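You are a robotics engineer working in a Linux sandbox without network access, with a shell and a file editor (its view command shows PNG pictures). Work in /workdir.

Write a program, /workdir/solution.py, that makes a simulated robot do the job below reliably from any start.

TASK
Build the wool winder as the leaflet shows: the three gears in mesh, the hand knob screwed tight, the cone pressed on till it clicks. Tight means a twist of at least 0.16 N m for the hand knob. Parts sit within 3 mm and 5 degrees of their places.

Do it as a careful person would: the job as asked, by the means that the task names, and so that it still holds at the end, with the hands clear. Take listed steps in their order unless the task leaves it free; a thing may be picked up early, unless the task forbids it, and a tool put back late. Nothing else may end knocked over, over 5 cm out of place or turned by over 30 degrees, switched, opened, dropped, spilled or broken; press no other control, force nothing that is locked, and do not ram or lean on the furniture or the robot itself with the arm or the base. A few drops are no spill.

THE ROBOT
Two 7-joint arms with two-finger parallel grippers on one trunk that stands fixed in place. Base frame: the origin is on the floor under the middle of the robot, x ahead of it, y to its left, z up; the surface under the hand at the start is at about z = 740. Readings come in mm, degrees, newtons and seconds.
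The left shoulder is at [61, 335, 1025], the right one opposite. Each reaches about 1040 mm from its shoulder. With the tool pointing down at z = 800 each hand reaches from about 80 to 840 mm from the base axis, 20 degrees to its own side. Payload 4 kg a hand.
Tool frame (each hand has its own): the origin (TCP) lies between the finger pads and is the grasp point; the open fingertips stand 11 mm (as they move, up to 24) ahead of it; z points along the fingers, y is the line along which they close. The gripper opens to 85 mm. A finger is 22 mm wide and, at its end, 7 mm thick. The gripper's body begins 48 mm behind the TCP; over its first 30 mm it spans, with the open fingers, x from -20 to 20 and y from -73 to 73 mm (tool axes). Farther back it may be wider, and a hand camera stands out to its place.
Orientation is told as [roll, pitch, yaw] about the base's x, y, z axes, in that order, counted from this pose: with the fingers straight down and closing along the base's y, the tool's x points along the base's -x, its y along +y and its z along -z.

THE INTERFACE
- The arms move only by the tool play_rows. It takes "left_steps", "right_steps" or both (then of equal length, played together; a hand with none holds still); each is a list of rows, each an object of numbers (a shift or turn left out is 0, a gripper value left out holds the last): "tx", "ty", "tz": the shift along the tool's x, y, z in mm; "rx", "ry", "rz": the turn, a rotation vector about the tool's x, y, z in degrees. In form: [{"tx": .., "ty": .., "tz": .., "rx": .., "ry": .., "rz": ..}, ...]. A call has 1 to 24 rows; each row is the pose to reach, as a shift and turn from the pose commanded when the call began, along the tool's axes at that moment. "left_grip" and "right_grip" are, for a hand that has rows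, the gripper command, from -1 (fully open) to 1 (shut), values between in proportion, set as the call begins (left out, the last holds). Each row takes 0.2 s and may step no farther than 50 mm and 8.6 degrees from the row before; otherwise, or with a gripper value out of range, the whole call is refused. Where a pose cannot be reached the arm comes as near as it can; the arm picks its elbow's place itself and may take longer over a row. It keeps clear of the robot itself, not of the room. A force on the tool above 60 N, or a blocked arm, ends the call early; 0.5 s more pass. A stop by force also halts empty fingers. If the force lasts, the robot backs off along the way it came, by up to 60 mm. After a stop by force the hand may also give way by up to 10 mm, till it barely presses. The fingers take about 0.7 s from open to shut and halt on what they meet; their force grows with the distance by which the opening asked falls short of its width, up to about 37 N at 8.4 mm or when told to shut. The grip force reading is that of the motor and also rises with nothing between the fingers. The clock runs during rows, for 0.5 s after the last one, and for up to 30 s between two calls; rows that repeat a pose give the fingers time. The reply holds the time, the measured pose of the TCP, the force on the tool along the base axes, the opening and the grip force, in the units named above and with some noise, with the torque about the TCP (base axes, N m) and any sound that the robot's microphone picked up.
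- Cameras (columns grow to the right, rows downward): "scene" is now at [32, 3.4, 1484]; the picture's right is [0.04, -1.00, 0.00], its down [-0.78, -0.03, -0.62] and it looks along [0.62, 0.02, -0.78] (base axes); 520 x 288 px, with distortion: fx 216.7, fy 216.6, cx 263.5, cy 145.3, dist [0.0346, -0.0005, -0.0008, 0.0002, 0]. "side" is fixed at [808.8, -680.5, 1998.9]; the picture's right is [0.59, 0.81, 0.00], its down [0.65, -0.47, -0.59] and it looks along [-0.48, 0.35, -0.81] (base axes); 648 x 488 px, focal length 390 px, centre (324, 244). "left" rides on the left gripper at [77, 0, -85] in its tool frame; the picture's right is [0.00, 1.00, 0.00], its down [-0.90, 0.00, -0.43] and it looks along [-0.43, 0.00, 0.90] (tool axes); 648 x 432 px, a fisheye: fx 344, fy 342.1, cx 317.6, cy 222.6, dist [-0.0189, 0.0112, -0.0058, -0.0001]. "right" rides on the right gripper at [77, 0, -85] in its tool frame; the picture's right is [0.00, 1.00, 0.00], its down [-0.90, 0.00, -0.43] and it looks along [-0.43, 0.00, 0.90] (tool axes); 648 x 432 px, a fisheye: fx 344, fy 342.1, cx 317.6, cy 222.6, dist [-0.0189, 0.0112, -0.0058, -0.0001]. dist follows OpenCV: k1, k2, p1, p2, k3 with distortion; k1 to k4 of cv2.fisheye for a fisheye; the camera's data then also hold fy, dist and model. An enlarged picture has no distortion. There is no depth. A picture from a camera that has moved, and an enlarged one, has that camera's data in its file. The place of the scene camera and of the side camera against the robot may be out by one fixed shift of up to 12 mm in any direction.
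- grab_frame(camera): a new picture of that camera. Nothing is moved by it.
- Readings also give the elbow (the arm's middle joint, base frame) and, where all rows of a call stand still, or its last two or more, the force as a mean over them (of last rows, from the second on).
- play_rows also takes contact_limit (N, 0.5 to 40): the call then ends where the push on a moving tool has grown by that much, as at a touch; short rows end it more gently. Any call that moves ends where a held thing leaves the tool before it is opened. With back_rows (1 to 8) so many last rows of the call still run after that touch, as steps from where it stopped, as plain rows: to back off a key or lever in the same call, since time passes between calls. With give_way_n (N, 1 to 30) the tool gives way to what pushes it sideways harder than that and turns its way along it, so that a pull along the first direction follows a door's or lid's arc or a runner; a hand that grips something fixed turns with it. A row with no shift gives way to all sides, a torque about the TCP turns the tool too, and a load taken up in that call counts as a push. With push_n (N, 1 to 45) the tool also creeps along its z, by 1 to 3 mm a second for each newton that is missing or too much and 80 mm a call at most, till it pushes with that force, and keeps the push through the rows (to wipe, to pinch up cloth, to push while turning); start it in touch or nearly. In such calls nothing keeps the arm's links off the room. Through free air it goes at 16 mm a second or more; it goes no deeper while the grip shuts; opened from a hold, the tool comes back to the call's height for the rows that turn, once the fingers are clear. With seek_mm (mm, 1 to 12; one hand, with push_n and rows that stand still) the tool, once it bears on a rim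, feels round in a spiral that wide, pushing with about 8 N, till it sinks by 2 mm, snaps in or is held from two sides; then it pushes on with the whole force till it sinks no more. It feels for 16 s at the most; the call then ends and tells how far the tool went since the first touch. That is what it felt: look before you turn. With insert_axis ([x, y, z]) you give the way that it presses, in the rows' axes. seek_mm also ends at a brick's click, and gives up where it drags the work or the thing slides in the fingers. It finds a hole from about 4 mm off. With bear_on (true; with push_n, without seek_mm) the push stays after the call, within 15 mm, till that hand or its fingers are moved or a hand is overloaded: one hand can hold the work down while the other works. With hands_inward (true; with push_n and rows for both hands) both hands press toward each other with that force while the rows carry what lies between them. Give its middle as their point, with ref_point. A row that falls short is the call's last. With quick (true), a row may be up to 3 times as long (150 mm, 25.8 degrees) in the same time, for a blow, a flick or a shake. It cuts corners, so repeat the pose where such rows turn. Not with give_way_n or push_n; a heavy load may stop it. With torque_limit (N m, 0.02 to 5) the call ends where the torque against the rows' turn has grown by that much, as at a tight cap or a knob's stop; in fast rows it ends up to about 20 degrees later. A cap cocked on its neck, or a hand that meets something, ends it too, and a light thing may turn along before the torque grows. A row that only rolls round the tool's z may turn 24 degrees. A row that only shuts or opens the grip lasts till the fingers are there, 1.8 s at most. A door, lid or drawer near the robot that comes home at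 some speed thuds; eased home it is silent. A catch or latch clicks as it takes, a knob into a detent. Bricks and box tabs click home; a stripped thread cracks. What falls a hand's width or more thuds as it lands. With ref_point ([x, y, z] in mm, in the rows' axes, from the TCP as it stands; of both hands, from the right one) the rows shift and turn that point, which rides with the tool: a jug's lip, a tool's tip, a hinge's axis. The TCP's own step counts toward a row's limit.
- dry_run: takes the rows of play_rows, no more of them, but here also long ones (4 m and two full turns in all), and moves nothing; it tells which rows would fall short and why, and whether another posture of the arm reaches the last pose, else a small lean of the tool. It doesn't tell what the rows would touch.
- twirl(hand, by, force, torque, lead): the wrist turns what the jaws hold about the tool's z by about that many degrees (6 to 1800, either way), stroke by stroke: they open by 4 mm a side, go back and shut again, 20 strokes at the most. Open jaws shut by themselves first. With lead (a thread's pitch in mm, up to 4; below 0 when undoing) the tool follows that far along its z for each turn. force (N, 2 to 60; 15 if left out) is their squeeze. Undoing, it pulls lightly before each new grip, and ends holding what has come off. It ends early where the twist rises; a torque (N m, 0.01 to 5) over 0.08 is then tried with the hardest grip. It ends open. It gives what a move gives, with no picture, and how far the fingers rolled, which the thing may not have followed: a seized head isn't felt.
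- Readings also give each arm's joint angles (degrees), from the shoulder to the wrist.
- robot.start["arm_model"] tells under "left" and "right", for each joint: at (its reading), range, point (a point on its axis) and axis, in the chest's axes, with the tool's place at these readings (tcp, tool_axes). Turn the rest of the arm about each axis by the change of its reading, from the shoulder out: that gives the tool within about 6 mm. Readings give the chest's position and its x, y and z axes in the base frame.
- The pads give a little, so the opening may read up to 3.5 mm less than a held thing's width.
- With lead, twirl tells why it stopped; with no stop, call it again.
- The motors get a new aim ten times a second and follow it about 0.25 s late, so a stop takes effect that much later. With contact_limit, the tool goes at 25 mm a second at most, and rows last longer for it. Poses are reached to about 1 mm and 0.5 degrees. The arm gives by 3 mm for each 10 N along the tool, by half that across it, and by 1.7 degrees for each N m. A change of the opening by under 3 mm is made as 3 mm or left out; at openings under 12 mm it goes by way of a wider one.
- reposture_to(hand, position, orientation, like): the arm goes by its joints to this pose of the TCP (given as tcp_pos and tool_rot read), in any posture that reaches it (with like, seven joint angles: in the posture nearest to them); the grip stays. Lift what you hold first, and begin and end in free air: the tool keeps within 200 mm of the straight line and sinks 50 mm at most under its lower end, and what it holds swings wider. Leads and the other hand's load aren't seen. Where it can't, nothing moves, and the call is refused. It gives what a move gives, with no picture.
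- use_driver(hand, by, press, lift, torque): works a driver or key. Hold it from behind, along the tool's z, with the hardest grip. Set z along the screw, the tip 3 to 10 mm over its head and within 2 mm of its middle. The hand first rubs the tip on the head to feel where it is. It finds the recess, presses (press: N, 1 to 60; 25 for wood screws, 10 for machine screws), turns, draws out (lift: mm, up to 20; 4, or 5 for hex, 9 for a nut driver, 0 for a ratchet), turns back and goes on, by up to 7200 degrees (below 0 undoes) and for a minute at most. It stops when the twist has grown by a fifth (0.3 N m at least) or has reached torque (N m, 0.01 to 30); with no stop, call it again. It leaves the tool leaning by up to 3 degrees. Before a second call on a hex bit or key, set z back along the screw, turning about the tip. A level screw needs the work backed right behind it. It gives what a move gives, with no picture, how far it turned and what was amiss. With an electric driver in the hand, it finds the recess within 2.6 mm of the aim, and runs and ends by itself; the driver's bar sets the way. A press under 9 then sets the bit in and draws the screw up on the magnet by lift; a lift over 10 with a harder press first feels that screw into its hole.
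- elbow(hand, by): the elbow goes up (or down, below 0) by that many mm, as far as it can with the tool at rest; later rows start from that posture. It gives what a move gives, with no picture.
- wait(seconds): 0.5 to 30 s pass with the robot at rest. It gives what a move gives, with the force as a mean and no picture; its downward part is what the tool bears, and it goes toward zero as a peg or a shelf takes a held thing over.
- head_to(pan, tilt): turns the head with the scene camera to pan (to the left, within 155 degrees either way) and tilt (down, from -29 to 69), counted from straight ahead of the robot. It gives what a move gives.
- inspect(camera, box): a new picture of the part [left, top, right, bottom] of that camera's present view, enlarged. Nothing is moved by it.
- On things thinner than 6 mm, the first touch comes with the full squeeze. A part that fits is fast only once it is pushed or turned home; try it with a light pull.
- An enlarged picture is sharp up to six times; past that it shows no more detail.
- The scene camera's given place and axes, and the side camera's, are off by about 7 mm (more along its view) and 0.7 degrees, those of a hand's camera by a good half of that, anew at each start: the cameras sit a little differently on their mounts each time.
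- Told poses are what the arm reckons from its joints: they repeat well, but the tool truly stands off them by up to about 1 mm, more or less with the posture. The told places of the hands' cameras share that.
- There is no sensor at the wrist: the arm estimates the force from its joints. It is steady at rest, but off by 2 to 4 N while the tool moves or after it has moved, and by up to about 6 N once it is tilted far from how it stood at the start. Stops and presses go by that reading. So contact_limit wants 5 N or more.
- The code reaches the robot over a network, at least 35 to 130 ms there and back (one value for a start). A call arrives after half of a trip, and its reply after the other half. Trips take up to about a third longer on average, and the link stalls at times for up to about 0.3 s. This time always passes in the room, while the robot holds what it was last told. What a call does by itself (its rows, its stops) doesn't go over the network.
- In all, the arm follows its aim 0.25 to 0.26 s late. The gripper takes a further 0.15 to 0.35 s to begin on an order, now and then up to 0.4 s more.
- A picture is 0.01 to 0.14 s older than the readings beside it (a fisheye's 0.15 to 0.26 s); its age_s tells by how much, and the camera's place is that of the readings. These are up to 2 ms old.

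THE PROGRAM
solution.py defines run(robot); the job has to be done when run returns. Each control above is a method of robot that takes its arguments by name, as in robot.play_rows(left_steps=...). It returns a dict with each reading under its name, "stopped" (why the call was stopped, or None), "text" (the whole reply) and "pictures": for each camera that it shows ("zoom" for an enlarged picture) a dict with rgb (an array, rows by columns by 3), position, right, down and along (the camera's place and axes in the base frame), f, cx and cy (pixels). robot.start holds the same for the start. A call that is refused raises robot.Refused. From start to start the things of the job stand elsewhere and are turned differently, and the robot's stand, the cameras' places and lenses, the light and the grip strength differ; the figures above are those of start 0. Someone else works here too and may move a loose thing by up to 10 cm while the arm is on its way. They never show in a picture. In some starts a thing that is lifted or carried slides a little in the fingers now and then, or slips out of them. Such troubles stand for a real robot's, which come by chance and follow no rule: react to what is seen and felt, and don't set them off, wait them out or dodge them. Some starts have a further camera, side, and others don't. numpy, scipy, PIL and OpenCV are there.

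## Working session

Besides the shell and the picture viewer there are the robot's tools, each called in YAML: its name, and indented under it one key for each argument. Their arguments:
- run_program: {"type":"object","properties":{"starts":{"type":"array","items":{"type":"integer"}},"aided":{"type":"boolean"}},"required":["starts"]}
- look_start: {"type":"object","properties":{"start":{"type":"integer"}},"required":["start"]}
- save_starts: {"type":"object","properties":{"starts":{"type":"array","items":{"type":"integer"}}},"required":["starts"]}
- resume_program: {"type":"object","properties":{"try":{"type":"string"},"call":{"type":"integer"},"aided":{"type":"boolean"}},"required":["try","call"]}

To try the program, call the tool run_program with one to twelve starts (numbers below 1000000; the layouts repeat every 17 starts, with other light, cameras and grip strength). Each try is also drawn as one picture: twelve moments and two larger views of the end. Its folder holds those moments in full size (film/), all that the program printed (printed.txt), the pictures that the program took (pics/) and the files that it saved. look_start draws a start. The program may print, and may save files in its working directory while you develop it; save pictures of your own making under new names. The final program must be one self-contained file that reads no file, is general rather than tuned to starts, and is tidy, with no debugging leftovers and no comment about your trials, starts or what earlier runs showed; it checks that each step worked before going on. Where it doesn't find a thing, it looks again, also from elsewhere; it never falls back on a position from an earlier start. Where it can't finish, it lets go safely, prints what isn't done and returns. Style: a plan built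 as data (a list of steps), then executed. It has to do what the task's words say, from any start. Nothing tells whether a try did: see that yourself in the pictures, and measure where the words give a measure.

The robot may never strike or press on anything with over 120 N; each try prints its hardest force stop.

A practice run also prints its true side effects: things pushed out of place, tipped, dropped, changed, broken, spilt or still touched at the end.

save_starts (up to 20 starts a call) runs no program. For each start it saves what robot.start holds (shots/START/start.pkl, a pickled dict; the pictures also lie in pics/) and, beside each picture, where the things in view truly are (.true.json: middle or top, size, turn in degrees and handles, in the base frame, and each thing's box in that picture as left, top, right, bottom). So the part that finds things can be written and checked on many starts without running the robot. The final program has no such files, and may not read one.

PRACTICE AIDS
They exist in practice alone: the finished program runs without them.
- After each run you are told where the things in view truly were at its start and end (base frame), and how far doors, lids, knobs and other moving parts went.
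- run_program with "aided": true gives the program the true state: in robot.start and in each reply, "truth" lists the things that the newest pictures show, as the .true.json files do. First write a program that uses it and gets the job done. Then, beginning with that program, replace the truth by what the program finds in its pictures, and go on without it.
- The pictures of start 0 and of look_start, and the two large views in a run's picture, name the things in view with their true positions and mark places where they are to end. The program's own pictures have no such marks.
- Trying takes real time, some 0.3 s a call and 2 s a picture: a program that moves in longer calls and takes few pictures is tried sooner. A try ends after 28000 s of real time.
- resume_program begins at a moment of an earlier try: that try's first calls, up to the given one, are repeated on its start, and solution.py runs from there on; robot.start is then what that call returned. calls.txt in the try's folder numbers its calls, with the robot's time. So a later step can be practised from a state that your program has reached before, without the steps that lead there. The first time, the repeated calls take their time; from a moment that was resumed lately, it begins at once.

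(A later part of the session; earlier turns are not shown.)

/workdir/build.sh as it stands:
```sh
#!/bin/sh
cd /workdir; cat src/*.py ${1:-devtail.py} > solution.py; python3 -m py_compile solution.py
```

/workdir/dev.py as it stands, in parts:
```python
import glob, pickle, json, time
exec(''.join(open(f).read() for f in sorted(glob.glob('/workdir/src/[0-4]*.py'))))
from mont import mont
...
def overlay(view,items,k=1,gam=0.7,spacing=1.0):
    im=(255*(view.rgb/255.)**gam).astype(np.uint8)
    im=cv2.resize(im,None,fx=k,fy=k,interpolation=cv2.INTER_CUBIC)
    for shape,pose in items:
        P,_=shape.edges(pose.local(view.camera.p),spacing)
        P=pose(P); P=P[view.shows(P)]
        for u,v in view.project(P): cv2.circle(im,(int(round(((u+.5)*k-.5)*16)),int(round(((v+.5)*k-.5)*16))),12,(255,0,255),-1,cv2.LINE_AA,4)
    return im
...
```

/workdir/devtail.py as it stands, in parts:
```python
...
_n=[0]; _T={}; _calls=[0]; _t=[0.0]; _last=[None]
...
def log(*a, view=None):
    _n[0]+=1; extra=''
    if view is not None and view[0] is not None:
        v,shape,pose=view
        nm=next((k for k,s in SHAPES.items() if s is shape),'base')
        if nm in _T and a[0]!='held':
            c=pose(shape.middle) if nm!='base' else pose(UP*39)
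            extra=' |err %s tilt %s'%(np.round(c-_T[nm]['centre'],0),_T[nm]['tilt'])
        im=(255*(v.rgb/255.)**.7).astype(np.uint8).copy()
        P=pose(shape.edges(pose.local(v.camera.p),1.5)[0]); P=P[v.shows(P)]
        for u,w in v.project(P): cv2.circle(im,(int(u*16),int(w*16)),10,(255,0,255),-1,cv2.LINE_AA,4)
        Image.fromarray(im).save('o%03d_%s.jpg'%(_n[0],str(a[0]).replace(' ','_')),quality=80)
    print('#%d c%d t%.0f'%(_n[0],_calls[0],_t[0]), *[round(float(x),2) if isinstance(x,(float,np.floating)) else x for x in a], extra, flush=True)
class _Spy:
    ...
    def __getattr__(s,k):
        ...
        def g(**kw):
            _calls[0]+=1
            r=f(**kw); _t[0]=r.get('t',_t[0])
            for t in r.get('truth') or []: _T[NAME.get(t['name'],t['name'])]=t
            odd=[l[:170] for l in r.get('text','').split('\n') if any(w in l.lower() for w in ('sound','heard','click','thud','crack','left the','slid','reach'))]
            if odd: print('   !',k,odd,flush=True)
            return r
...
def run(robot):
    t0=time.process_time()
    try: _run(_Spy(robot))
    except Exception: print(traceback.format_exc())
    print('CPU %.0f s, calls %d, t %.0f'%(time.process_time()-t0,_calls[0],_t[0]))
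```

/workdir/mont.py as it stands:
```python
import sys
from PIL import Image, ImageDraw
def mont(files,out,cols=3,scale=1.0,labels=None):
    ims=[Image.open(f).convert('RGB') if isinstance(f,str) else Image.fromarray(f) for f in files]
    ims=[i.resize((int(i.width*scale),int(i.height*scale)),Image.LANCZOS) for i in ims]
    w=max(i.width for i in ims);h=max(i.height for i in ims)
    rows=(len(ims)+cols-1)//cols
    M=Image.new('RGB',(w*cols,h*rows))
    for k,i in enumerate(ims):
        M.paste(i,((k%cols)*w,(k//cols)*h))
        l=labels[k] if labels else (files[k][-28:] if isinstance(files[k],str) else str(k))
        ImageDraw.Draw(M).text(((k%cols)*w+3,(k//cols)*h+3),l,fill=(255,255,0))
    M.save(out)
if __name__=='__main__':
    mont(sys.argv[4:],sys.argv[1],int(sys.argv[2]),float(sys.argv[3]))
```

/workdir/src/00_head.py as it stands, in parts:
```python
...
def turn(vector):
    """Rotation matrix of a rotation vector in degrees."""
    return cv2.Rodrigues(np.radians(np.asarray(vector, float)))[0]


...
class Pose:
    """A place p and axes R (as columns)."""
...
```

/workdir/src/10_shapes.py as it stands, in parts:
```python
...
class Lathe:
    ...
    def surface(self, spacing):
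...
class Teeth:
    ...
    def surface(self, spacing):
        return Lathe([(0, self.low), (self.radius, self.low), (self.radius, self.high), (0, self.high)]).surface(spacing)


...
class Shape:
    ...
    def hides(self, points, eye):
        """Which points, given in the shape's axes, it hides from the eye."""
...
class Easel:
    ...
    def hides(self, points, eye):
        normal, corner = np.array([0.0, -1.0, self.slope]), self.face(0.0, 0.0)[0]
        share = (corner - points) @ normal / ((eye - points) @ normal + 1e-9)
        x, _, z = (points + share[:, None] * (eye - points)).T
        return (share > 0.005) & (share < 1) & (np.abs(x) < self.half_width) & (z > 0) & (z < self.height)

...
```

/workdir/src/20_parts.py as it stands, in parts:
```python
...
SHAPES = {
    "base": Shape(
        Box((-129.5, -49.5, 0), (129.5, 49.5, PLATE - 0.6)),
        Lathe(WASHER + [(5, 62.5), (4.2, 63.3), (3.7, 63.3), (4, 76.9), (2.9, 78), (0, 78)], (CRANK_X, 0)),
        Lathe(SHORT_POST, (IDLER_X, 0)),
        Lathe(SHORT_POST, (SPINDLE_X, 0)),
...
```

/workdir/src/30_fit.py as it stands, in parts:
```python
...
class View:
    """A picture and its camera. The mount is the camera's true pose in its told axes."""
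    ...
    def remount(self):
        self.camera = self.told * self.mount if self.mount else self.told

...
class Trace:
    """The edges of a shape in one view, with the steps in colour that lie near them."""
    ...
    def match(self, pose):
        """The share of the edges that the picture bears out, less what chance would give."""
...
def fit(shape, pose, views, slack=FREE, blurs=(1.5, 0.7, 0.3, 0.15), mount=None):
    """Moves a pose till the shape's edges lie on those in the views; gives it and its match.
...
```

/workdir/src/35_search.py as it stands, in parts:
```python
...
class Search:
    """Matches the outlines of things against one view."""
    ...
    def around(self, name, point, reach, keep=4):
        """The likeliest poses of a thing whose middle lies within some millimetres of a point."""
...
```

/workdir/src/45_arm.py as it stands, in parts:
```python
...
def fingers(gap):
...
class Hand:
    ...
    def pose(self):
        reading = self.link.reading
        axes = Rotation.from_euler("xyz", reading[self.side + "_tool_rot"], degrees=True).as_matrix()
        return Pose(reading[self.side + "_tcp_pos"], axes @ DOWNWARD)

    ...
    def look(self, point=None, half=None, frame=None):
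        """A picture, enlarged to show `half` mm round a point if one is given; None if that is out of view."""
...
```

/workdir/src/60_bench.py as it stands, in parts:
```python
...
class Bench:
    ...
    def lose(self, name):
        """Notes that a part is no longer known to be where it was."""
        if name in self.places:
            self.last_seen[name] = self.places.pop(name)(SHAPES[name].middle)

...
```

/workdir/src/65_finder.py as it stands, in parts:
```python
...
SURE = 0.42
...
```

```bash
cd /workdir; cat > ed.py <<'EOF'
def sub(f,a,b,c=1):
    import glob
    f=glob.glob('/workdir/src/%s*'%f)[0]
    s=open(f).read(); assert a in s,(f,a); assert c!=1 or s.count(a)==1,('multiple',f,a); open(f,'w').write(s.replace(a,b))
EOF
python3 - <<'EOF'
from ed import sub
sub('65','''        bench.lose(name)
        view = hand.look(point, max(shape.size + 12, 55))
        if view is None:
            return
''','''        view = hand.look(point, max(shape.size + 12, 55))
        if view is None:
            return bench.lose(name)
''')
sub('65','''        if match > SURE - 0.1:
            bench.places[name] = pose
''','''        if match > SURE - 0.1:
            bench.places[name] = pose
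        else:
            bench.lose(name)
''')
EOF
./build.sh
```

```text
(no output)
```

run_program:
  starts: [13]
  aided: true

```text
start 13: the program ran to its end; ended at 285 s after 153 calls; force stops 0; side effects: none; picture: runs/014_start13/film.png
truly, at the start (base frame, mm): winder base middle [569.0, -167.0, 779.0], turned -18.0 degrees; large crank gear middle [677.0, 222.0, 769.0], turned -169.0 degrees; idler gear middle [557.0, 242.0, 760.0], turned -63.0 degrees; spindle gear middle [619.0, 84.0, 778.0], turned 39.0 degrees; thrust ring middle [638.0, -435.0, 757.0], turned -95.0 degrees; platter middle [700.0, -345.0, 758.0], turned -95.0 degrees; yarn guide middle [707.0, -446.0, 790.0], turned -95.0 degrees; hand knob middle [545.0, -382.0, 756.0], turned -166.0 degrees; winding cone middle [586.0, -330.0, 793.0], turned -95.0 degrees; gear board middle [621.0, 165.0, 744.0], turned -90.0 degrees; winder parts board middle [642.0, -380.0, 752.0], turned -95.0 degrees
truly, at the end (base frame, mm): winder base middle [569.0, -167.0, 779.0], turned -18.0 degrees; large crank gear middle [505.0, -146.0, 777.0], turned -19.0 degrees; idler gear middle [616.0, -108.0, 753.0], turned 56.0 degrees; spindle gear middle [619.0, 84.0, 778.0], turned 39.0 degrees; thrust ring middle [638.0, -435.0, 757.0], turned -95.0 degrees; platter middle [700.0, -345.0, 758.0], turned -95.0 degrees; yarn guide middle [707.0, -446.0, 790.0], turned -95.0 degrees; hand knob middle [545.0, -382.0, 756.0], turned -166.0 degrees; winding cone middle [586.0, -330.0, 793.0], turned -95.0 degrees
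124 c139 t262   cand idler gear [ 615.7  -107.98  754.54] 177.73 0.89 7.93 
#125 c139 t262   cand idler gear [ 614.48 -107.22  769.22] 12.74 0.18 -1.04 
#126 c139 t262   cand idler gear [ 618.23 -111.2   760.88] 8.32 0.13 -1.84 
#127 c139 t262   cand idler gear [ 618.32 -112.41  764.6 ] 11.26 0.13 -1.85 
#128 c139 t262 spot idler gear 0.5 [ 612. -108.  762.] [ 615.7  -107.98  754.54] 177.73 0.89  |err [-0.  0.  2.] tilt 178
idler gear: no way to take it was found
#129 c142 t266   cand idler gear [ 615.71 -107.82  755.04] 177.78 0.9 8.05 
#130 c142 t266   cand idler gear [ 615.87 -108.27  766.36] 18.76 0.22 -0.49 
#131 c142 t266   cand idler gear [ 615.35 -108.33  771.72] 15.19 0.14 -1.9 
#132 c142 t266   cand idler gear [ 617.91 -109.89  770.22] 13.92 0.14 -1.82 
#133 c142 t266 spot idler gear 0.49 [ 612. -104.  762.] [ 615.71 -107.82  755.04] 177.78 0.9  |err [-0.  0.  2.] tilt 178
idler gear: no way to take it was found
#134 c145 t269   cand idler gear [ 615.69 -107.91  754.74] 177.81 0.9 8.05 
#135 c145 t269   cand idler gear [ 615.63 -109.89  760.02] 28.21 0.18 -1.14 
#136 c145 t269   cand idler gear [ 615.92 -111.94  762.71] 9.37 0.14 -1.83 
#137 c145 t269   cand idler gear [ 618.26 -110.76  768.44] 12.01 0.14 -1.8 
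#138 c145 t269 spot idler gear 0.49 [ 612. -108.  762.] [ 615.69 -107.91  754.74] 177.81 0.9  |err [-0.  0.  2.] tilt 178
idler gear: no way to take it was found
#139 c148 t273   cand idler gear [ 615.68 -107.9   754.77] 177.81 0.89 8.03 
#140 c148 t273   cand idler gear [ 616.25 -108.78  764.66] 7.93 0.22 -0.44 
#141 c148 t273   cand idler gear [ 617.81 -111.48  763.26] 7.68 0.14 -1.78 
#142 c148 t273   cand idler gear [ 618.85 -111.4   766.06] 10.37 0.13 -1.89 
#143 c148 t273 spot idler gear 0.49 [ 612. -108.  762.] [ 615.68 -107.9   754.77] 177.81 0.89  |err [-0.  0.  2.] tilt 178
idler gear: no way to take it was found
#144 c151 t277   cand idler gear [ 615.68 -107.99  754.76] 177.82 0.89 7.93 
#145 c151 t277   cand idler gear [ 613.86 -107.97  767.69] 18.84 0.16 -1.38 
#146 c151 t277   cand idler gear [ 614.48 -108.49  771.35] 11.44 0.14 -1.75 
#147 c151 t277   cand idler gear [ 618.1  -110.37  768.75] 13.31 0.15 -1.76 
#148 c151 t277 spot idler gear 0.49 [ 612. -108.  762.] [ 615.68 -107.99  754.76] 177.82 0.89  |err [-0.  0.  2.] tilt 178
idler gear: no way to take it was found
Stopped, gave up on the idler gear. Not done: idler gear, spindle gear, thrust ring, hand knob, platter, winding cone, yarn guide
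CPU 40 s, calls 153, t 285
```

```bash
cd /workdir; grep -v "  cand" runs/014_start13/printed.txt | cut -c1-230 | head -70
```

```text
#1 c5 t12 unwound right [ 444.7 -343.5 1154.5] [-9.1, 10.1, -8.6, 75.6, 1.4, 94.4, 78.4] 
#2 c18 t36 outline leaflet 1.22 [ 908. -116.  740.] [ 914.62 -114.37  740.  ] -95.46 0.04 
#3 c18 t36 outline base 0.92 [ 568. -168.  740.] [ 569.82 -164.26  740.  ] -18.47 0.23 
#4 c27 t57 calibrate right [ 568.97 -167.64  740.  ] -18.17 0.35 [ 0.71  4.05 -8.76] [-0.11 -0.24 -0.11] 
#5 c38 t86 calibrate left [ 569.77 -168.04  740.  ] -18.24 0.4 [-3.54 -1.85  7.88] [0.37 0.02 0.11] 
#6 c38 t86 outline gear board 0.79 [620. 164. 740.] [622.94 163.54 740.  ] 89.98 0.37 
#7 c38 t86 outline parts board 0.77 [ 640. -380.  740.] [ 641.79 -380.16  740.  ] -94.58 0.36 
#11 c41 t94 spot crank gear 0.35 [676. 200. 760.] [677.99 221.87 769.42] 0.21 0.77  |err [ 1. -0.  0.] tilt 0
#16 c42 t94 spot idler gear 0.39 [564. 236. 762.] [558.45 240.65 761.5 ] 0.24 0.78  |err [ 1. -1.  2.] tilt 0
#21 c44 t98 spot spindle gear 0.42 [620.  80. 760.] [619.4   82.66 777.85] 0.33 0.73  |err [ 0. -1. -0.] tilt 0
#26 c48 t109 spot thrust ring 0.43 [ 640. -440.  746.] [ 637.88 -435.49  757.44] 0.95 0.58  |err [-0. -0.  0.] tilt 0
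#31 c49 t109 spot hand knob 0.44 [ 544. -384.  758.] [ 545.   -382.7   757.05] 0.55 0.59  |err [ 0. -1.  1.] tilt 0
#34 c51 t112 spot platter 0.28 [ 688. -336.  755.] [ 700.38 -344.27  759.84] 0.42 0.5  |err [0. 1. 2.] tilt 0
#39 c52 t112 spot winding cone 0.44 [ 584. -328.  764.] [ 562.89 -312.71  760.8 ] 93.06 0.27  |err [-23.  17. -32.] tilt 0
#44 c57 t125 spot winding cone 0.12 [988. 324. 795.] [1086.28  372.08  755.6 ] 87.91 0.43  |err [500. 702. -37.] tilt 0
#49 c61 t137 spot yarn guide 0.42 [ 716. -452.  822.] [ 706.2  -447.73  794.05] 0.69 0.51  |err [-1. -2.  4.] tilt 0
#50 c61 t137 grasp crank gear left ('top', 19, 0) [60.   -0.15  0.15] 48.0 0.64 None 
#51 c65 t148 confirm crank gear [678.07 222.17 748.01] 0.06 [ 0.1   0.23 -0.42] 0.27 0.75  |err [1. 0. 0.] tilt 0
#52 c68 t153 confirm crank gear [678.19 222.29 748.  ] 0.05 [ 0.12  0.12 -0.  ] 0.1 0.8  |err [1. 0. 0.] tilt 0
#53 c69 t156 gap 24.1 24.0 [ 0.1   0.07 -0.15] 
#54 c71 t158 held [ 0.4  -0.64 44.21] [ 0.1  -0.68  0.01] [-0.03  0.22  0.14] 0.82 24.1 
#55 c74 t165 base [ 569.68 -167.83  740.43] -18.22 [-0.1   0.18  0.43] 0.63  |err [ 1. -1.  0.] tilt 0
#56 c75 t165 held [ 0.05  1.03 43.96] [-0.34  1.67 -0.25] [ 0.11 -0.03 -0.03] 0.76 24.1 
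#57 c78 t168 held [ 0.34  0.94 43.77] [ 0.29 -0.09 -0.19] [ 0.02  0.   -0.06] 0.73 24.1 
#58 c80 t176 lower 0.33 [-0.4  1.5  0.8] 24.1 stopped in row 12 (left hand): the force on the tool changed 
#59 c84 t181 POST crank gear [ 0.23 -0.23  0.15] 0.31 -0.2 0.77 0.57  |err [ 1. -1.  0.] tilt 0
crank gear: in place
#60 c84 t181 grasp idler gear left ('top', 14, 12) [-135.     12.09   -0.22] 44.0 1.89 None 
#61 c87 t187 confirm idler gear [557.96 240.57 748.  ] 0.02 [-0.48 -0.12 -1.  ] 0.22 0.79  |err [ 1. -1.  0.] tilt 0
#62 c90 t192 confirm idler gear [558.01 240.07 748.  ] 0.02 [ 0.06 -0.5   0.  ] 0.08 0.76  |err [ 1. -2.  1.] tilt 0
#63 c91 t195 gap 18.5 20.0 [0.46 0.3  0.16] 
#64 c93 t197   slid? 0.23 0.7 [-0.76  1.4   6.28] [-0.87 -0.82  4.56] 
#65 c93 t197 held [-4.29  1.41 45.61] [-0.76  1.4   6.28] [-0.87 -0.82  4.56] 0.7 18.5 
#66 c96 t204 base [ 569.4  -168.16  739.57] -18.16 [-0.28 -0.07 -0.43] 0.73  |err [ 0. -1. -0.] tilt 0
#67 c96 t204 mate -0.04 0.88 
#68 c97 t204 held [-4.12  0.73 45.96] [ 0.16 -0.68  0.35] [ 0.   -0.01 -0.02] 0.72 18.5 
   ! play_rows ['stopped in row 4 (left hand): the held thing left the tool; the commanded pose is now the measured one']
idler gear: the left hand was stopped: stopped in row 4 (left hand): the held thing left the tool; the commanded pose is now the measured one
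#73 c106 t221 spot idler gear 0.47 [ 612. -108.  762.] [ 615.58 -108.16  754.73] 178.0 0.87  |err [-0. -0.  2.] tilt 178
idler gear: no way to take it was found
#78 c109 t226 spot idler gear 0.51 [ 612. -108.  762.] [ 615.66 -108.02  754.53] 177.77 0.88  |err [-0. -0.  2.] tilt 178
idler gear: no way to take it was found
#83 c112 t229 spot idler gear 0.5 [ 612. -108.  762.] [ 615.67 -108.02  754.51] 177.71 0.88  |err [-0. -0.  2.] tilt 178
idler gear: no way to take it was found
#88 c115 t233 spot idler gear 0.49 [ 612. -104.  762.] [ 615.61 -108.14  755.16] 177.73 0.89  |err [-0. -0.  2.] tilt 178
idler gear: no way to take it was found
#93 c118 t236 spot idler gear 0.49 [ 612. -108.  762.] [ 615.59 -108.18  754.66] 177.73 0.89  |err [-0. -0.  2.] tilt 178
idler gear: no way to take it was found
#98 c121 t240 spot idler gear 0.5 [ 612. -108.  762.] [ 615.71 -108.    754.48] 177.8 0.89  |err [-0. -0.  1.] tilt 178
idler gear: no way to take it was found
#103 c124 t244 spot idler gear 0.5 [ 612. -108.  762.] [ 615.7  -107.91  754.73] 177.69 0.89  |err [-0.  0.  2.] tilt 178
idler gear: no way to take it was found
#108 c127 t247 spot idler gear 0.49 [ 612. -108.  762.] [ 615.7  -107.95  754.58] 177.72 0.88  |err [-0.  0.  2.] tilt 178
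idler gear: no way to take it was found
#113 c130 t251 spot idler gear 0.49 [ 612. -108.  762.] [ 615.69 -107.91  754.76] 177.71 0.88  |err [-0.  0.  2.] tilt 178
idler gear: no way to take it was found
#118 c133 t254 spot idler gear 0.5 [ 612. -108.  762.] [ 615.7  -107.94  754.69] 177.64 0.89  |err [-0.  0.  2.] tilt 178
idler gear: no way to take it was found
#123 c136 t258 spot idler gear 0.49 [ 612. -108.  762.] [ 615.69 -107.93  754.71] 177.73 0.89  |err [-0.  0.  2.] tilt 178
idler gear: no way to take it was found
#128 c139 t262 spot idler gear 0.5 [ 612. -108.  762.] [ 615.7  -107.98  754.54] 177.73 0.89  |err [-0.  0.  2.] tilt 178
idler gear: no way to take it was found
#133 c142 t266 spot idler gear 0.49 [ 612. -104.  762.] [ 615.71 -107.82  755.04] 177.78 0.9  |err [-0.  0.  2.] tilt 178
idler gear: no way to take it was found
#138 c145 t269 spot idler gear 0.49 [ 612. -108.  762.] [ 615.69 -107.91  754.74] 177.81 0.9  |err [-0.  0.  2.] tilt 178
idler gear: no way to take it was found
#143 c148 t273 spot idler gear 0.49 [ 612. -108.  762.] [ 615.68 -107.9   754.77] 177.81 0.89  |err [-0.  0.  2.] tilt 178
idler gear: no way to take it was found
#148 c151 t277 spot idler gear 0.49 [ 612. -108.  762.] [ 615.68 -107.99  754.76] 177.82 0.89  |err [-0.  0.  2.] tilt 178
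idler gear: no way to take it was found
```

```bash
cd /workdir; python3 mont.py v/a.png 4 0.5 runs/014_start13/o0{39,44,49,62,65,68,73,59}*.jpg
```

```text
(no output)
```

View /workdir/v/a.png

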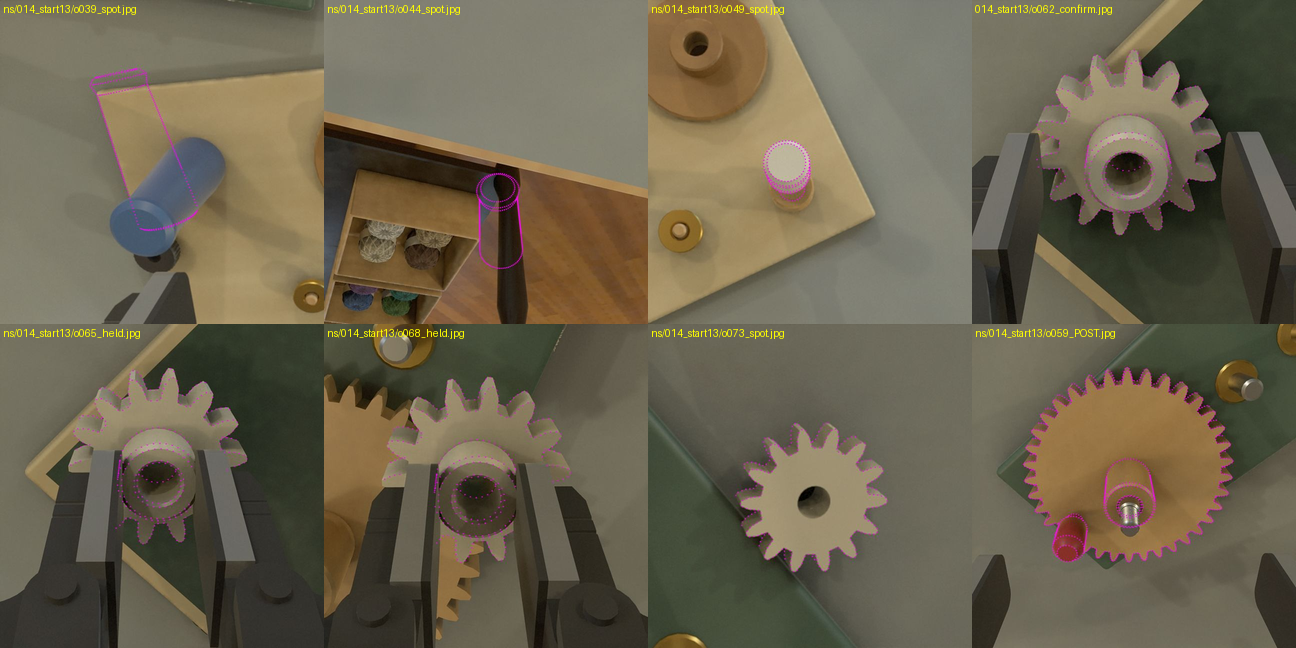

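```bash
cd /workdir; python3 mont.py v/a.png 2 1.0 runs/014_start13/o0{65,68}*.jpg; sed -n 88,102p runs/014_start13/calls.txt; grep -n "cand winding" runs/014_start13/printed.txt | cut -c1-150
```

```text
88 189.1 s play_rows
89 192.5 s play_rows
90 192.6 s inspect
91 195.0 s play_rows
92 196.8 s play_rows
93 196.9 s inspect
94 202.3 s play_rows
95 203.5 s play_rows
96 203.6 s inspect
97 203.8 s inspect
98 204.9 s play_rows
99 206.0 s play_rows
100 207.6 s play_rows
101 212.4 s play_rows
102 215.8 s play_rows
35:#35 c52 t112   cand winding cone [ 584.52 -331.82  790.98] 0.16 0.05 -2.75 
36:#36 c52 t112   cand winding cone [ 568.73 -345.42  770.69] 88.08 0.17 -1.11 
37:#37 c52 t112   cand winding cone [ 600.   -293.15  767.42] 92.17 0.23 -0.31 
38:#38 c52 t112   cand winding cone [ 562.89 -312.71  760.8 ] 93.06 0.27 0.21 
40:#40 c57 t125   cand winding cone [1078.41  302.21  762.54] 88.86 0.24 -0.18 
41:#41 c57 t125   cand winding cone [1086.28  372.08  755.6 ] 87.91 0.43 2.42 
42:#42 c57 t125   cand winding cone [1078.54  305.84  762.1 ] 81.85 0.19 -0.75 
43:#43 c57 t125   cand winding cone [1078.44  302.22  762.58] 88.93 0.24 -0.16 
```

View /workdir/v/a.png

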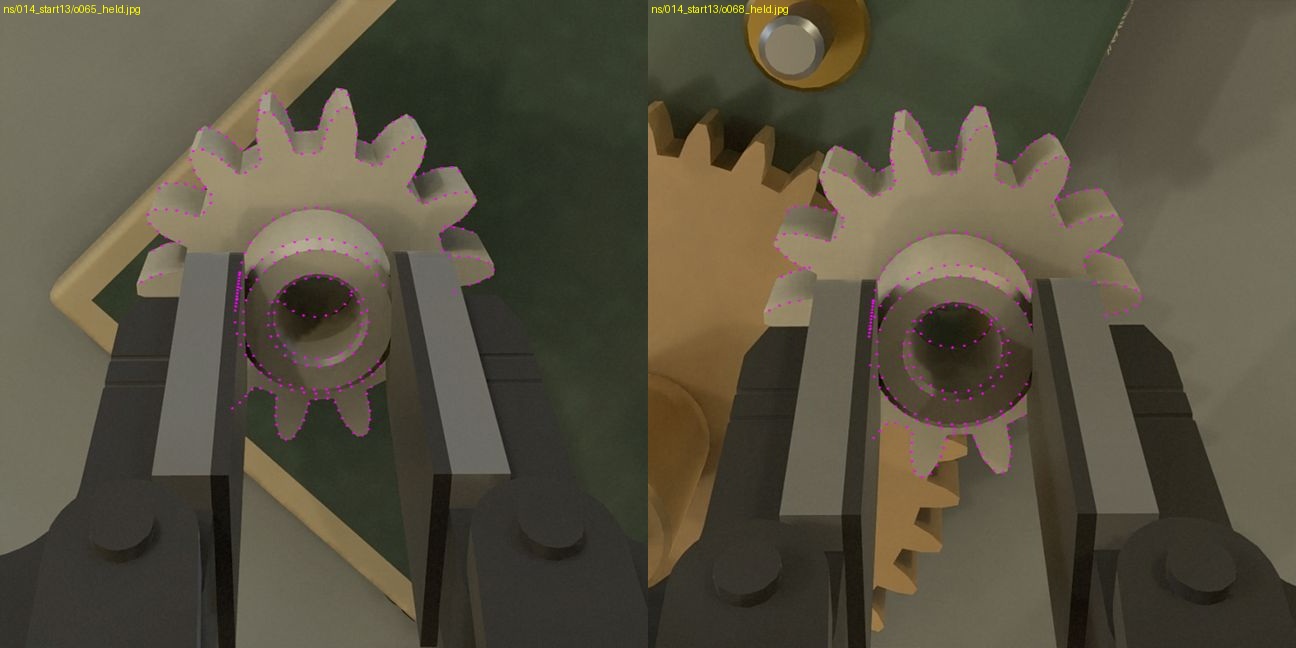

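```bash
cd /workdir; df -h . | tail -1; cat runs/014_start13/pics/052_zoom.json; ls runs/014_start13/pics | head -30 | tr '\n' ' '
python3 - <<'EOF'
s=open('devtail.py').read()
s=s.replace("""        Image.fromarray(im).save(""","""        _V[_n[0]]=dict(call=v.picture.get('_call'),pic={k:x for k,x in v.picture.items() if k!='rgb'},told=(v.told.p,v.told.R),mount=(v.mount.p.copy(),v.mount.R.copy()) if v.mount else None,
             name=nm,pose=(pose.p,pose.R),truth=_T.get(nm),what=a[0],args=[x for x in a if isinstance(x,(str,float,np.ndarray))],
             blockers=[(next((k for k,s in SHAPES.items() if s is b),None) or 2*b.solids[0].least[1],p.p,p.R) for b,p in v.blockers])
        Image.fromarray(im).save(""")
s=s.replace("_n=[0];","_V={}; _n=[0];")
s=s.replace("""            for t in r.get('truth')""","""            for cam,p in (r.get('pictures') or {}).items(): p['_call']=(_calls[0],cam)
            for t in r.get('truth')""")
s=s.replace("    print('CPU","    pickle.dump(_V,open('views.pkl','wb'))\n    print('CPU")
open('devtail.py','w').write(s)
s=open('dev.py').read()
s=s.replace("exec(''.join(open(f).read() for f in sorted(glob.glob('/workdir/src/[0-4]*.py'))))","exec(''.join(open(f).read() for f in sorted(glob.glob('/workdir/src/*.py'))))\nVERB=[True]\ndef log(*a,view=None):\n    if VERB[0]: print(*[round(float(x),2) if isinstance(x,(float,np.floating)) else x for x in a])\nfrom PIL import Image")
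s+='''
def rundir(r): return glob.glob('/workdir/runs/%s*'%r)[0]
def logged(r): return pickle.load(open(rundir(r)+'/views.pkl','rb'))
def replay(r,n,d=None):
    d=d or logged(r)[n]; pic=dict(d['pic']); pic['rgb']=np.array(Image.open('%s/pics/%03d_%s.png'%(rundir(r),*d['call'])).convert('RGB'))
    v=View(pic,Pose(*d['mount']) if d['mount'] else None); v.told=Pose(*d['told']); v.remount()
    v.blockers=[(SHAPES[b] if isinstance(b,str) else fingers(round(b)),Pose(p,R)) for b,p,R in d['blockers']]
    return v,d['name'],Pose(*d['pose']),d
def picview(r,n,mount=None,cam='zoom'):
    pic=json.load(open('%s/pics/%03d_%s.json'%(rundir(r),n,cam))); pic['rgb']=np.array(Image.open('%s/pics/%03d_%s.png'%(rundir(r),n,cam)).convert('RGB'))
    return View(pic,mount)
def show(ims,cols=2,f='/workdir/v/a.png',k=1.0):
    ims=[cv2.resize(i,None,fx=k,fy=k,interpolation=cv2.INTER_AREA) if k!=1 else i for i in ims]
    h=max(i.shape[0] for i in ims); w=max(i.shape[1] for i in ims); out=np.zeros((h*((len(ims)+cols-1)//cols),w*cols,3),np.uint8)
    for j,i in enumerate(ims): out[j//cols*h:j//cols*h+i.shape[0],j%cols*w:j%cols*w+i.shape[1]]=i
    Image.fromarray(out).save(f)
'''
open('dev.py','w').write(s)
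EOF
cat > t.py <<'EOF'
from dev import *
v=picview('014',52,Pose([0.71,4.05,-8.76],turn([-0.11,-0.24,-0.11])))
sh=SHAPES['winding cone']
S=Search(v,750); c=S.around('winding cone',np.array([584,-328,764.]),0.7*sh.size+10)
ims=[]
for p in c[:1]:
    print(p.p,p.tilt); q,m=fit(sh,p,[v],(5,5,5,12,12,12),(2.2,1.4,.7,.3,.15)); print(q.p,q.tilt,m)
    ims+= [overlay(v,[(sh,p)]),overlay(v,[(sh,q)])]
p=Pose([586,-330,748]); q,m=fit(sh,p,[v],(5,5,5,12,12,12),(2.2,1.4,.7,.3,.15)); print(q.p,q.tilt,m)
ims+= [overlay(v,[(sh,p)]),overlay(v,[(sh,q)])]
show(ims,2,k=.8)
EOF
python3 t.py
```

```text
/dev/vda        252G  1.9G   80G   3% /
000_left.json 000_left.png 000_right.json 000_right.png 000_scene.json 000_scene.png 000_side.json 000_side.png 011_left.json 011_left.png 018_right.json 018_right.png 022_scene.json 022_scene.png 023_zoom.json 023_zoom.png 024_zoom.json 024_zoom.png 028_zoom.json 028_zoom.png 031_zoom.json 031_zoom.png 033_zoom.json 033_zoom.png 036_zoom.json 036_zoom.png 043_zoom.json 043_zoom.png 046_zoom.json 046_zoom.png cat: runs/014_start13/pics/052_zoom.json: No such file or directory
Traceback (most recent call last):
  File "/workdir/t.py", line 2, in <module>
    v=picview('014',52,Pose([0.71,4.05,-8.76],turn([-0.11,-0.24,-0.11])))
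  File "/workdir/dev.py", line 112, in picview
    pic=json.load(open('%s/pics/%03d_%s.json'%(rundir(r),n,cam))); pic['rgb']=np.array(Image.open('%s/pics/%03d_%s.png'%(rundir(r),n,cam)).convert('RGB'))
                  ~~~~^^^^^^^^^^^^^^^^^^^^^^^^^^^^^^^^^^^^^^^^^^
FileNotFoundError: [Errno 2] No such file or directory: '/workdir/runs/014_start13/pics/052_zoom.json'
```

View /workdir/v/a.png

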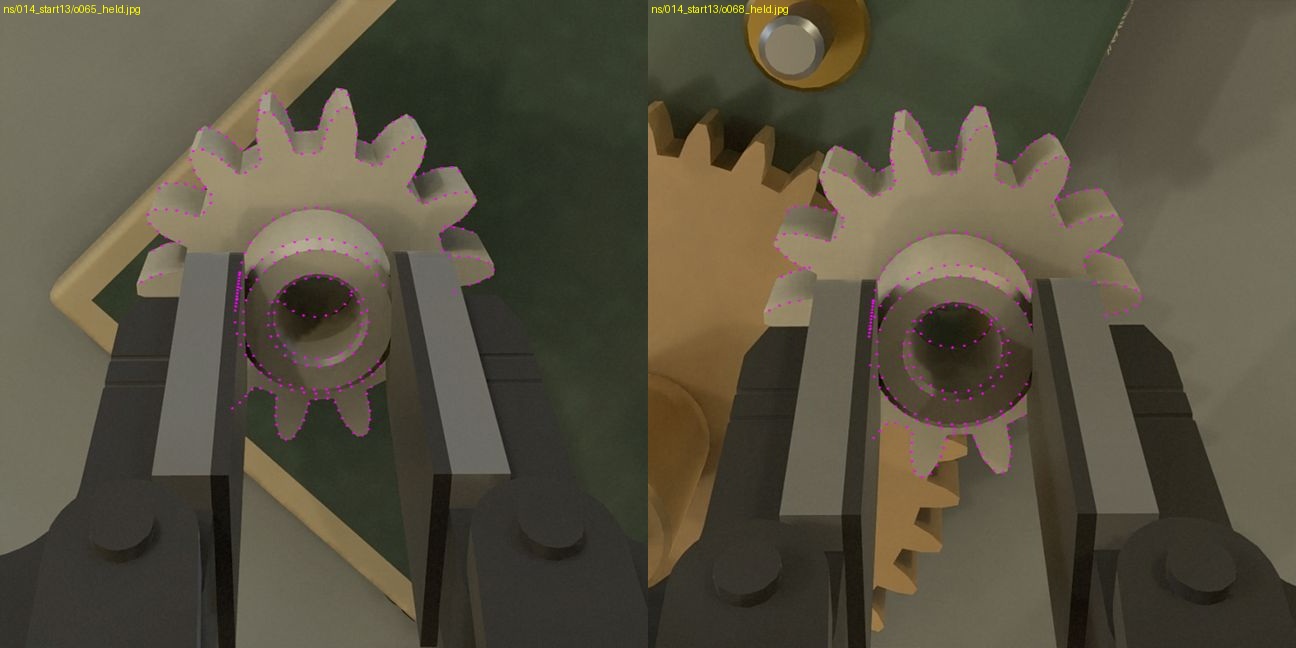

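```bash
cd /workdir; grep -v play_rows runs/014_start13/calls.txt | head -24 | tr '\n' ';'; echo; ls runs/014_start13/pics/*.png | xargs -n1 basename | head -28 | tr '\n' ' '; cat runs/014_start13/pics/043_zoom.json
```

```text
5 11.9 s reposture_to;8 19.4 s grab_frame;13 30.4 s grab_frame;16 36.0 s grab_frame;17 36.1 s inspect;18 36.2 s inspect;21 43.9 s inspect;23 48.3 s inspect;25 52.7 s inspect;27 57.1 s inspect;32 73.2 s inspect;34 77.6 s inspect;36 82.0 s inspect;38 86.4 s inspect;41 93.9 s inspect;42 94.4 s inspect;44 97.9 s inspect;48 109.1 s inspect;49 109.3 s inspect;51 112.5 s inspect;52 112.8 s inspect;57 125.3 s inspect;61 136.8 s inspect;65 148.3 s inspect;
000_left.png 000_right.png 000_scene.png 000_side.png 011_left.png 018_right.png 022_scene.png 023_zoom.png 024_zoom.png 028_zoom.png 031_zoom.png 033_zoom.png 036_zoom.png 043_zoom.png 046_zoom.png 048_zoom.png 051_zoom.png 055_zoom.png 056_zoom.png 058_zoom.png 064_zoom.png 065_zoom.png 067_zoom.png 068_zoom.png 075_zoom.png 080_zoom.png 085_zoom.png 089_zoom.png {"position": [471.5, -147.9, 1010.7], "right": [-0.0995, 0.9951, 0.0001], "down": [0.8997, 0.0898, 0.4273], "along": [0.4252, 0.0426, -0.9041], "f": 570.1, "cx": 429.1, "cy": 351.4, "age_s": 0.208}xargs: basename: terminated by signal 13
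```

```bash
cd /workdir; python3 - <<'EOF'
s=open('devtail.py').read()
s=s.replace("p['_call']=(_calls[0],cam)","p['_call']=_p[0]; _p[0]+=1").replace("_V={};","_V={}; _p=[0];")
open('devtail.py','w').write(s)
s=open('dev.py').read()
s=s.replace("Image.open('%s/pics/%03d_%s.png'%(rundir(r),*d['call']))","Image.open(pngs(r)[d['call']])")
s=s.replace("def replay(","def pngs(r): return sorted((f for f in glob.glob(rundir(r)+'/pics/*.png') if '/000_' not in f),key=lambda f:int(f.split('/')[-1].split('_')[0]))\ndef replay(")
open('dev.py','w').write(s)
EOF
sed -i "s/picview('014',52/picview('014',68/" t.py; python3 t.py
```

```text
[ 587.34 -329.97  750.  ] 0.00011459665254114654
[ 584.66 -331.9   745.33] 0.3205254660610353 0.04908834955879608
[ 585.05 -331.24  750.58] 2.25259899559555 0.11681195831853487
```

View /workdir/v/a.png

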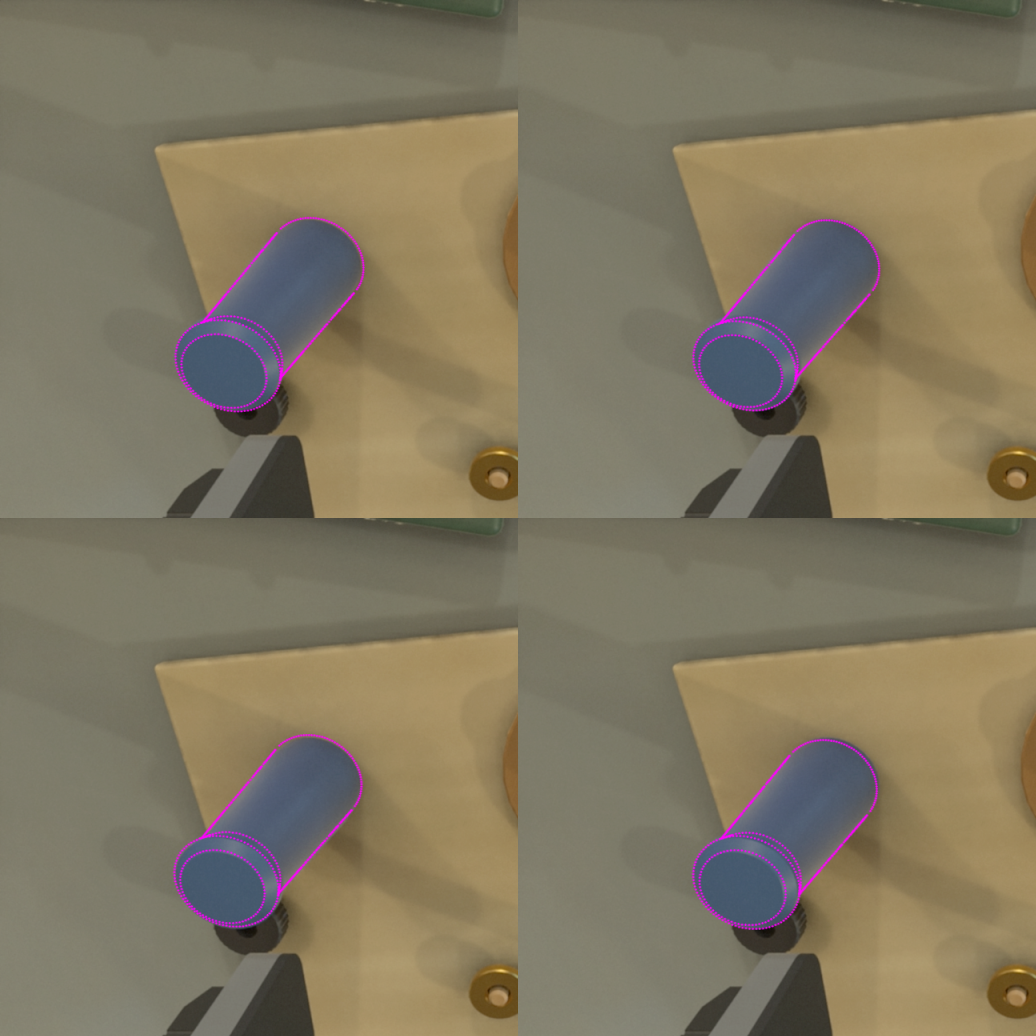

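```bash
cd /workdir; cat > t.py <<'EOF'
from dev import *
v=picview('014',68,Pose([0.71,4.05,-8.76],turn([-0.11,-0.24,-0.11])))
sh=SHAPES['winding cone']
p=Pose([587.34,-329.97,750])
for bl in [(2.2,),(1.4,),(.7,),(.3,),(.15,),(.7,.3,.15),(1.4,.7,.3,.15)]:
    q,m=fit(sh,p,[v],(5,5,5,12,12,12),bl); print(bl,q.p,q.tilt,m)
t=Trace(v,sh,p,2.0); print(t.scale,len(t.points),t.match(p))
im=overlay(v,[],k=3)
for px,n,o,s in zip(t.pixels,t.normals,t.offsets,t.strengths):
    cv2.circle(im,tuple(int(x) for x in (px+.5)*3),1,(255,0,255),-1)
    for oo,ss in zip(o,s):
        if ss>.2: cv2.circle(im,tuple(int(x) for x in (px+n*oo+.5)*3),2,(0,int(255*ss),0),-1)
show([im[750:1650,600:1500]],1)
EOF
python3 t.py
```

```text
(2.2,) [ 586.12 -330.59  748.53] 0.2062020537146592 0.3628378601562391
(1.4,) [ 586.16 -330.51  749.01] 0.2616812714660217 0.4922780199165425
(0.7,) [ 586.29 -330.36  749.86] 0.5420472655761626 0.4900347391923439
(0.3,) [ 585.63 -330.83  748.14] 0.23772268393847387 0.3910026192281099
(0.15,) [ 587.16 -330.08  747.13] 1.3125469384457618 0.24576834530451874
(0.7, 0.3, 0.15) [ 585.58 -330.78  747.81] 0.15061245914338772 0.28991566883906666
(1.4, 0.7, 0.3, 0.15) [ 584.13 -331.95  744.59] 0.21578252568828996 0.014065179342457726
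3.816144221076104 303 0.30683867388029373
```

View /workdir/v/a.png

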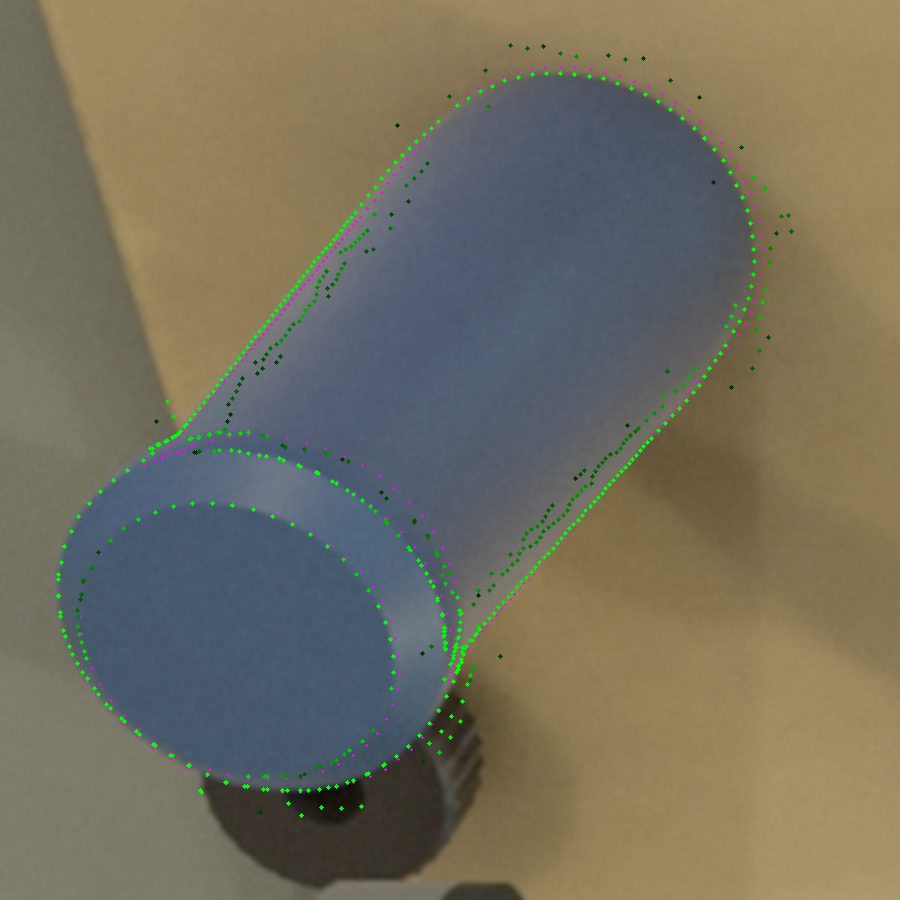

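```bash
cd /workdir; python3 - <<'EOF'
from ed import sub
sub('30','''    for k, view in enumerate(views):
        sight''','''    firmness[3:6, 3:6] += 1e5 * shape.round * np.outer(pose.axis, pose.axis)
    for k, view in enumerate(views):
        sight''')
sub('10','''        self.cloud = np.vstack([s.surface(spacing) for s in solids])
''','''        self.round = len(solids) == 1 and isinstance(solids[0], Lathe)
        self.cloud = np.vstack([s.surface(spacing) for s in solids])
''')
sub('10','''    """A board that leans back, along y, on a flat foot."""
''','''    """A board that leans back, along y, on a flat foot."""

    round = False
''')
sub('10','''        return points[seen], directions[seen]

class Easel''','''        return points[seen], directions[seen]


class Easel''')
sub('10','''        seen = ~self.hides(points, eye)
        return points[seen], directions[seen]

''','''        seen = ~self.hides(points, eye)
        return points[seen], directions[seen]
''')
EOF
python3 t.py
```

```text
(2.2,) [ 586.12 -330.59  748.53] 0.20618346338375917 0.3628447595962691
(1.4,) [ 586.16 -330.51  749.01] 0.2615559520290193 0.4922640392731996
(0.7,) [ 586.31 -330.35  749.9 ] 0.5476856103541808 0.48938985749637
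(0.3,) [ 586.29 -330.4   749.87] 0.5431907452625917 0.45216650415712945
(0.15,) [ 588.98 -328.57  750.56] 1.20596749564006 0.458657596677102
(0.7, 0.3, 0.15) [ 586.31 -330.42  749.97] 0.5299071089874916 0.46422310815294254
(1.4, 0.7, 0.3, 0.15) [ 586.32 -330.41  750.  ] 0.5342061985752241 0.46534267298618676
3.816144221076104 303 0.30683867388029373
```

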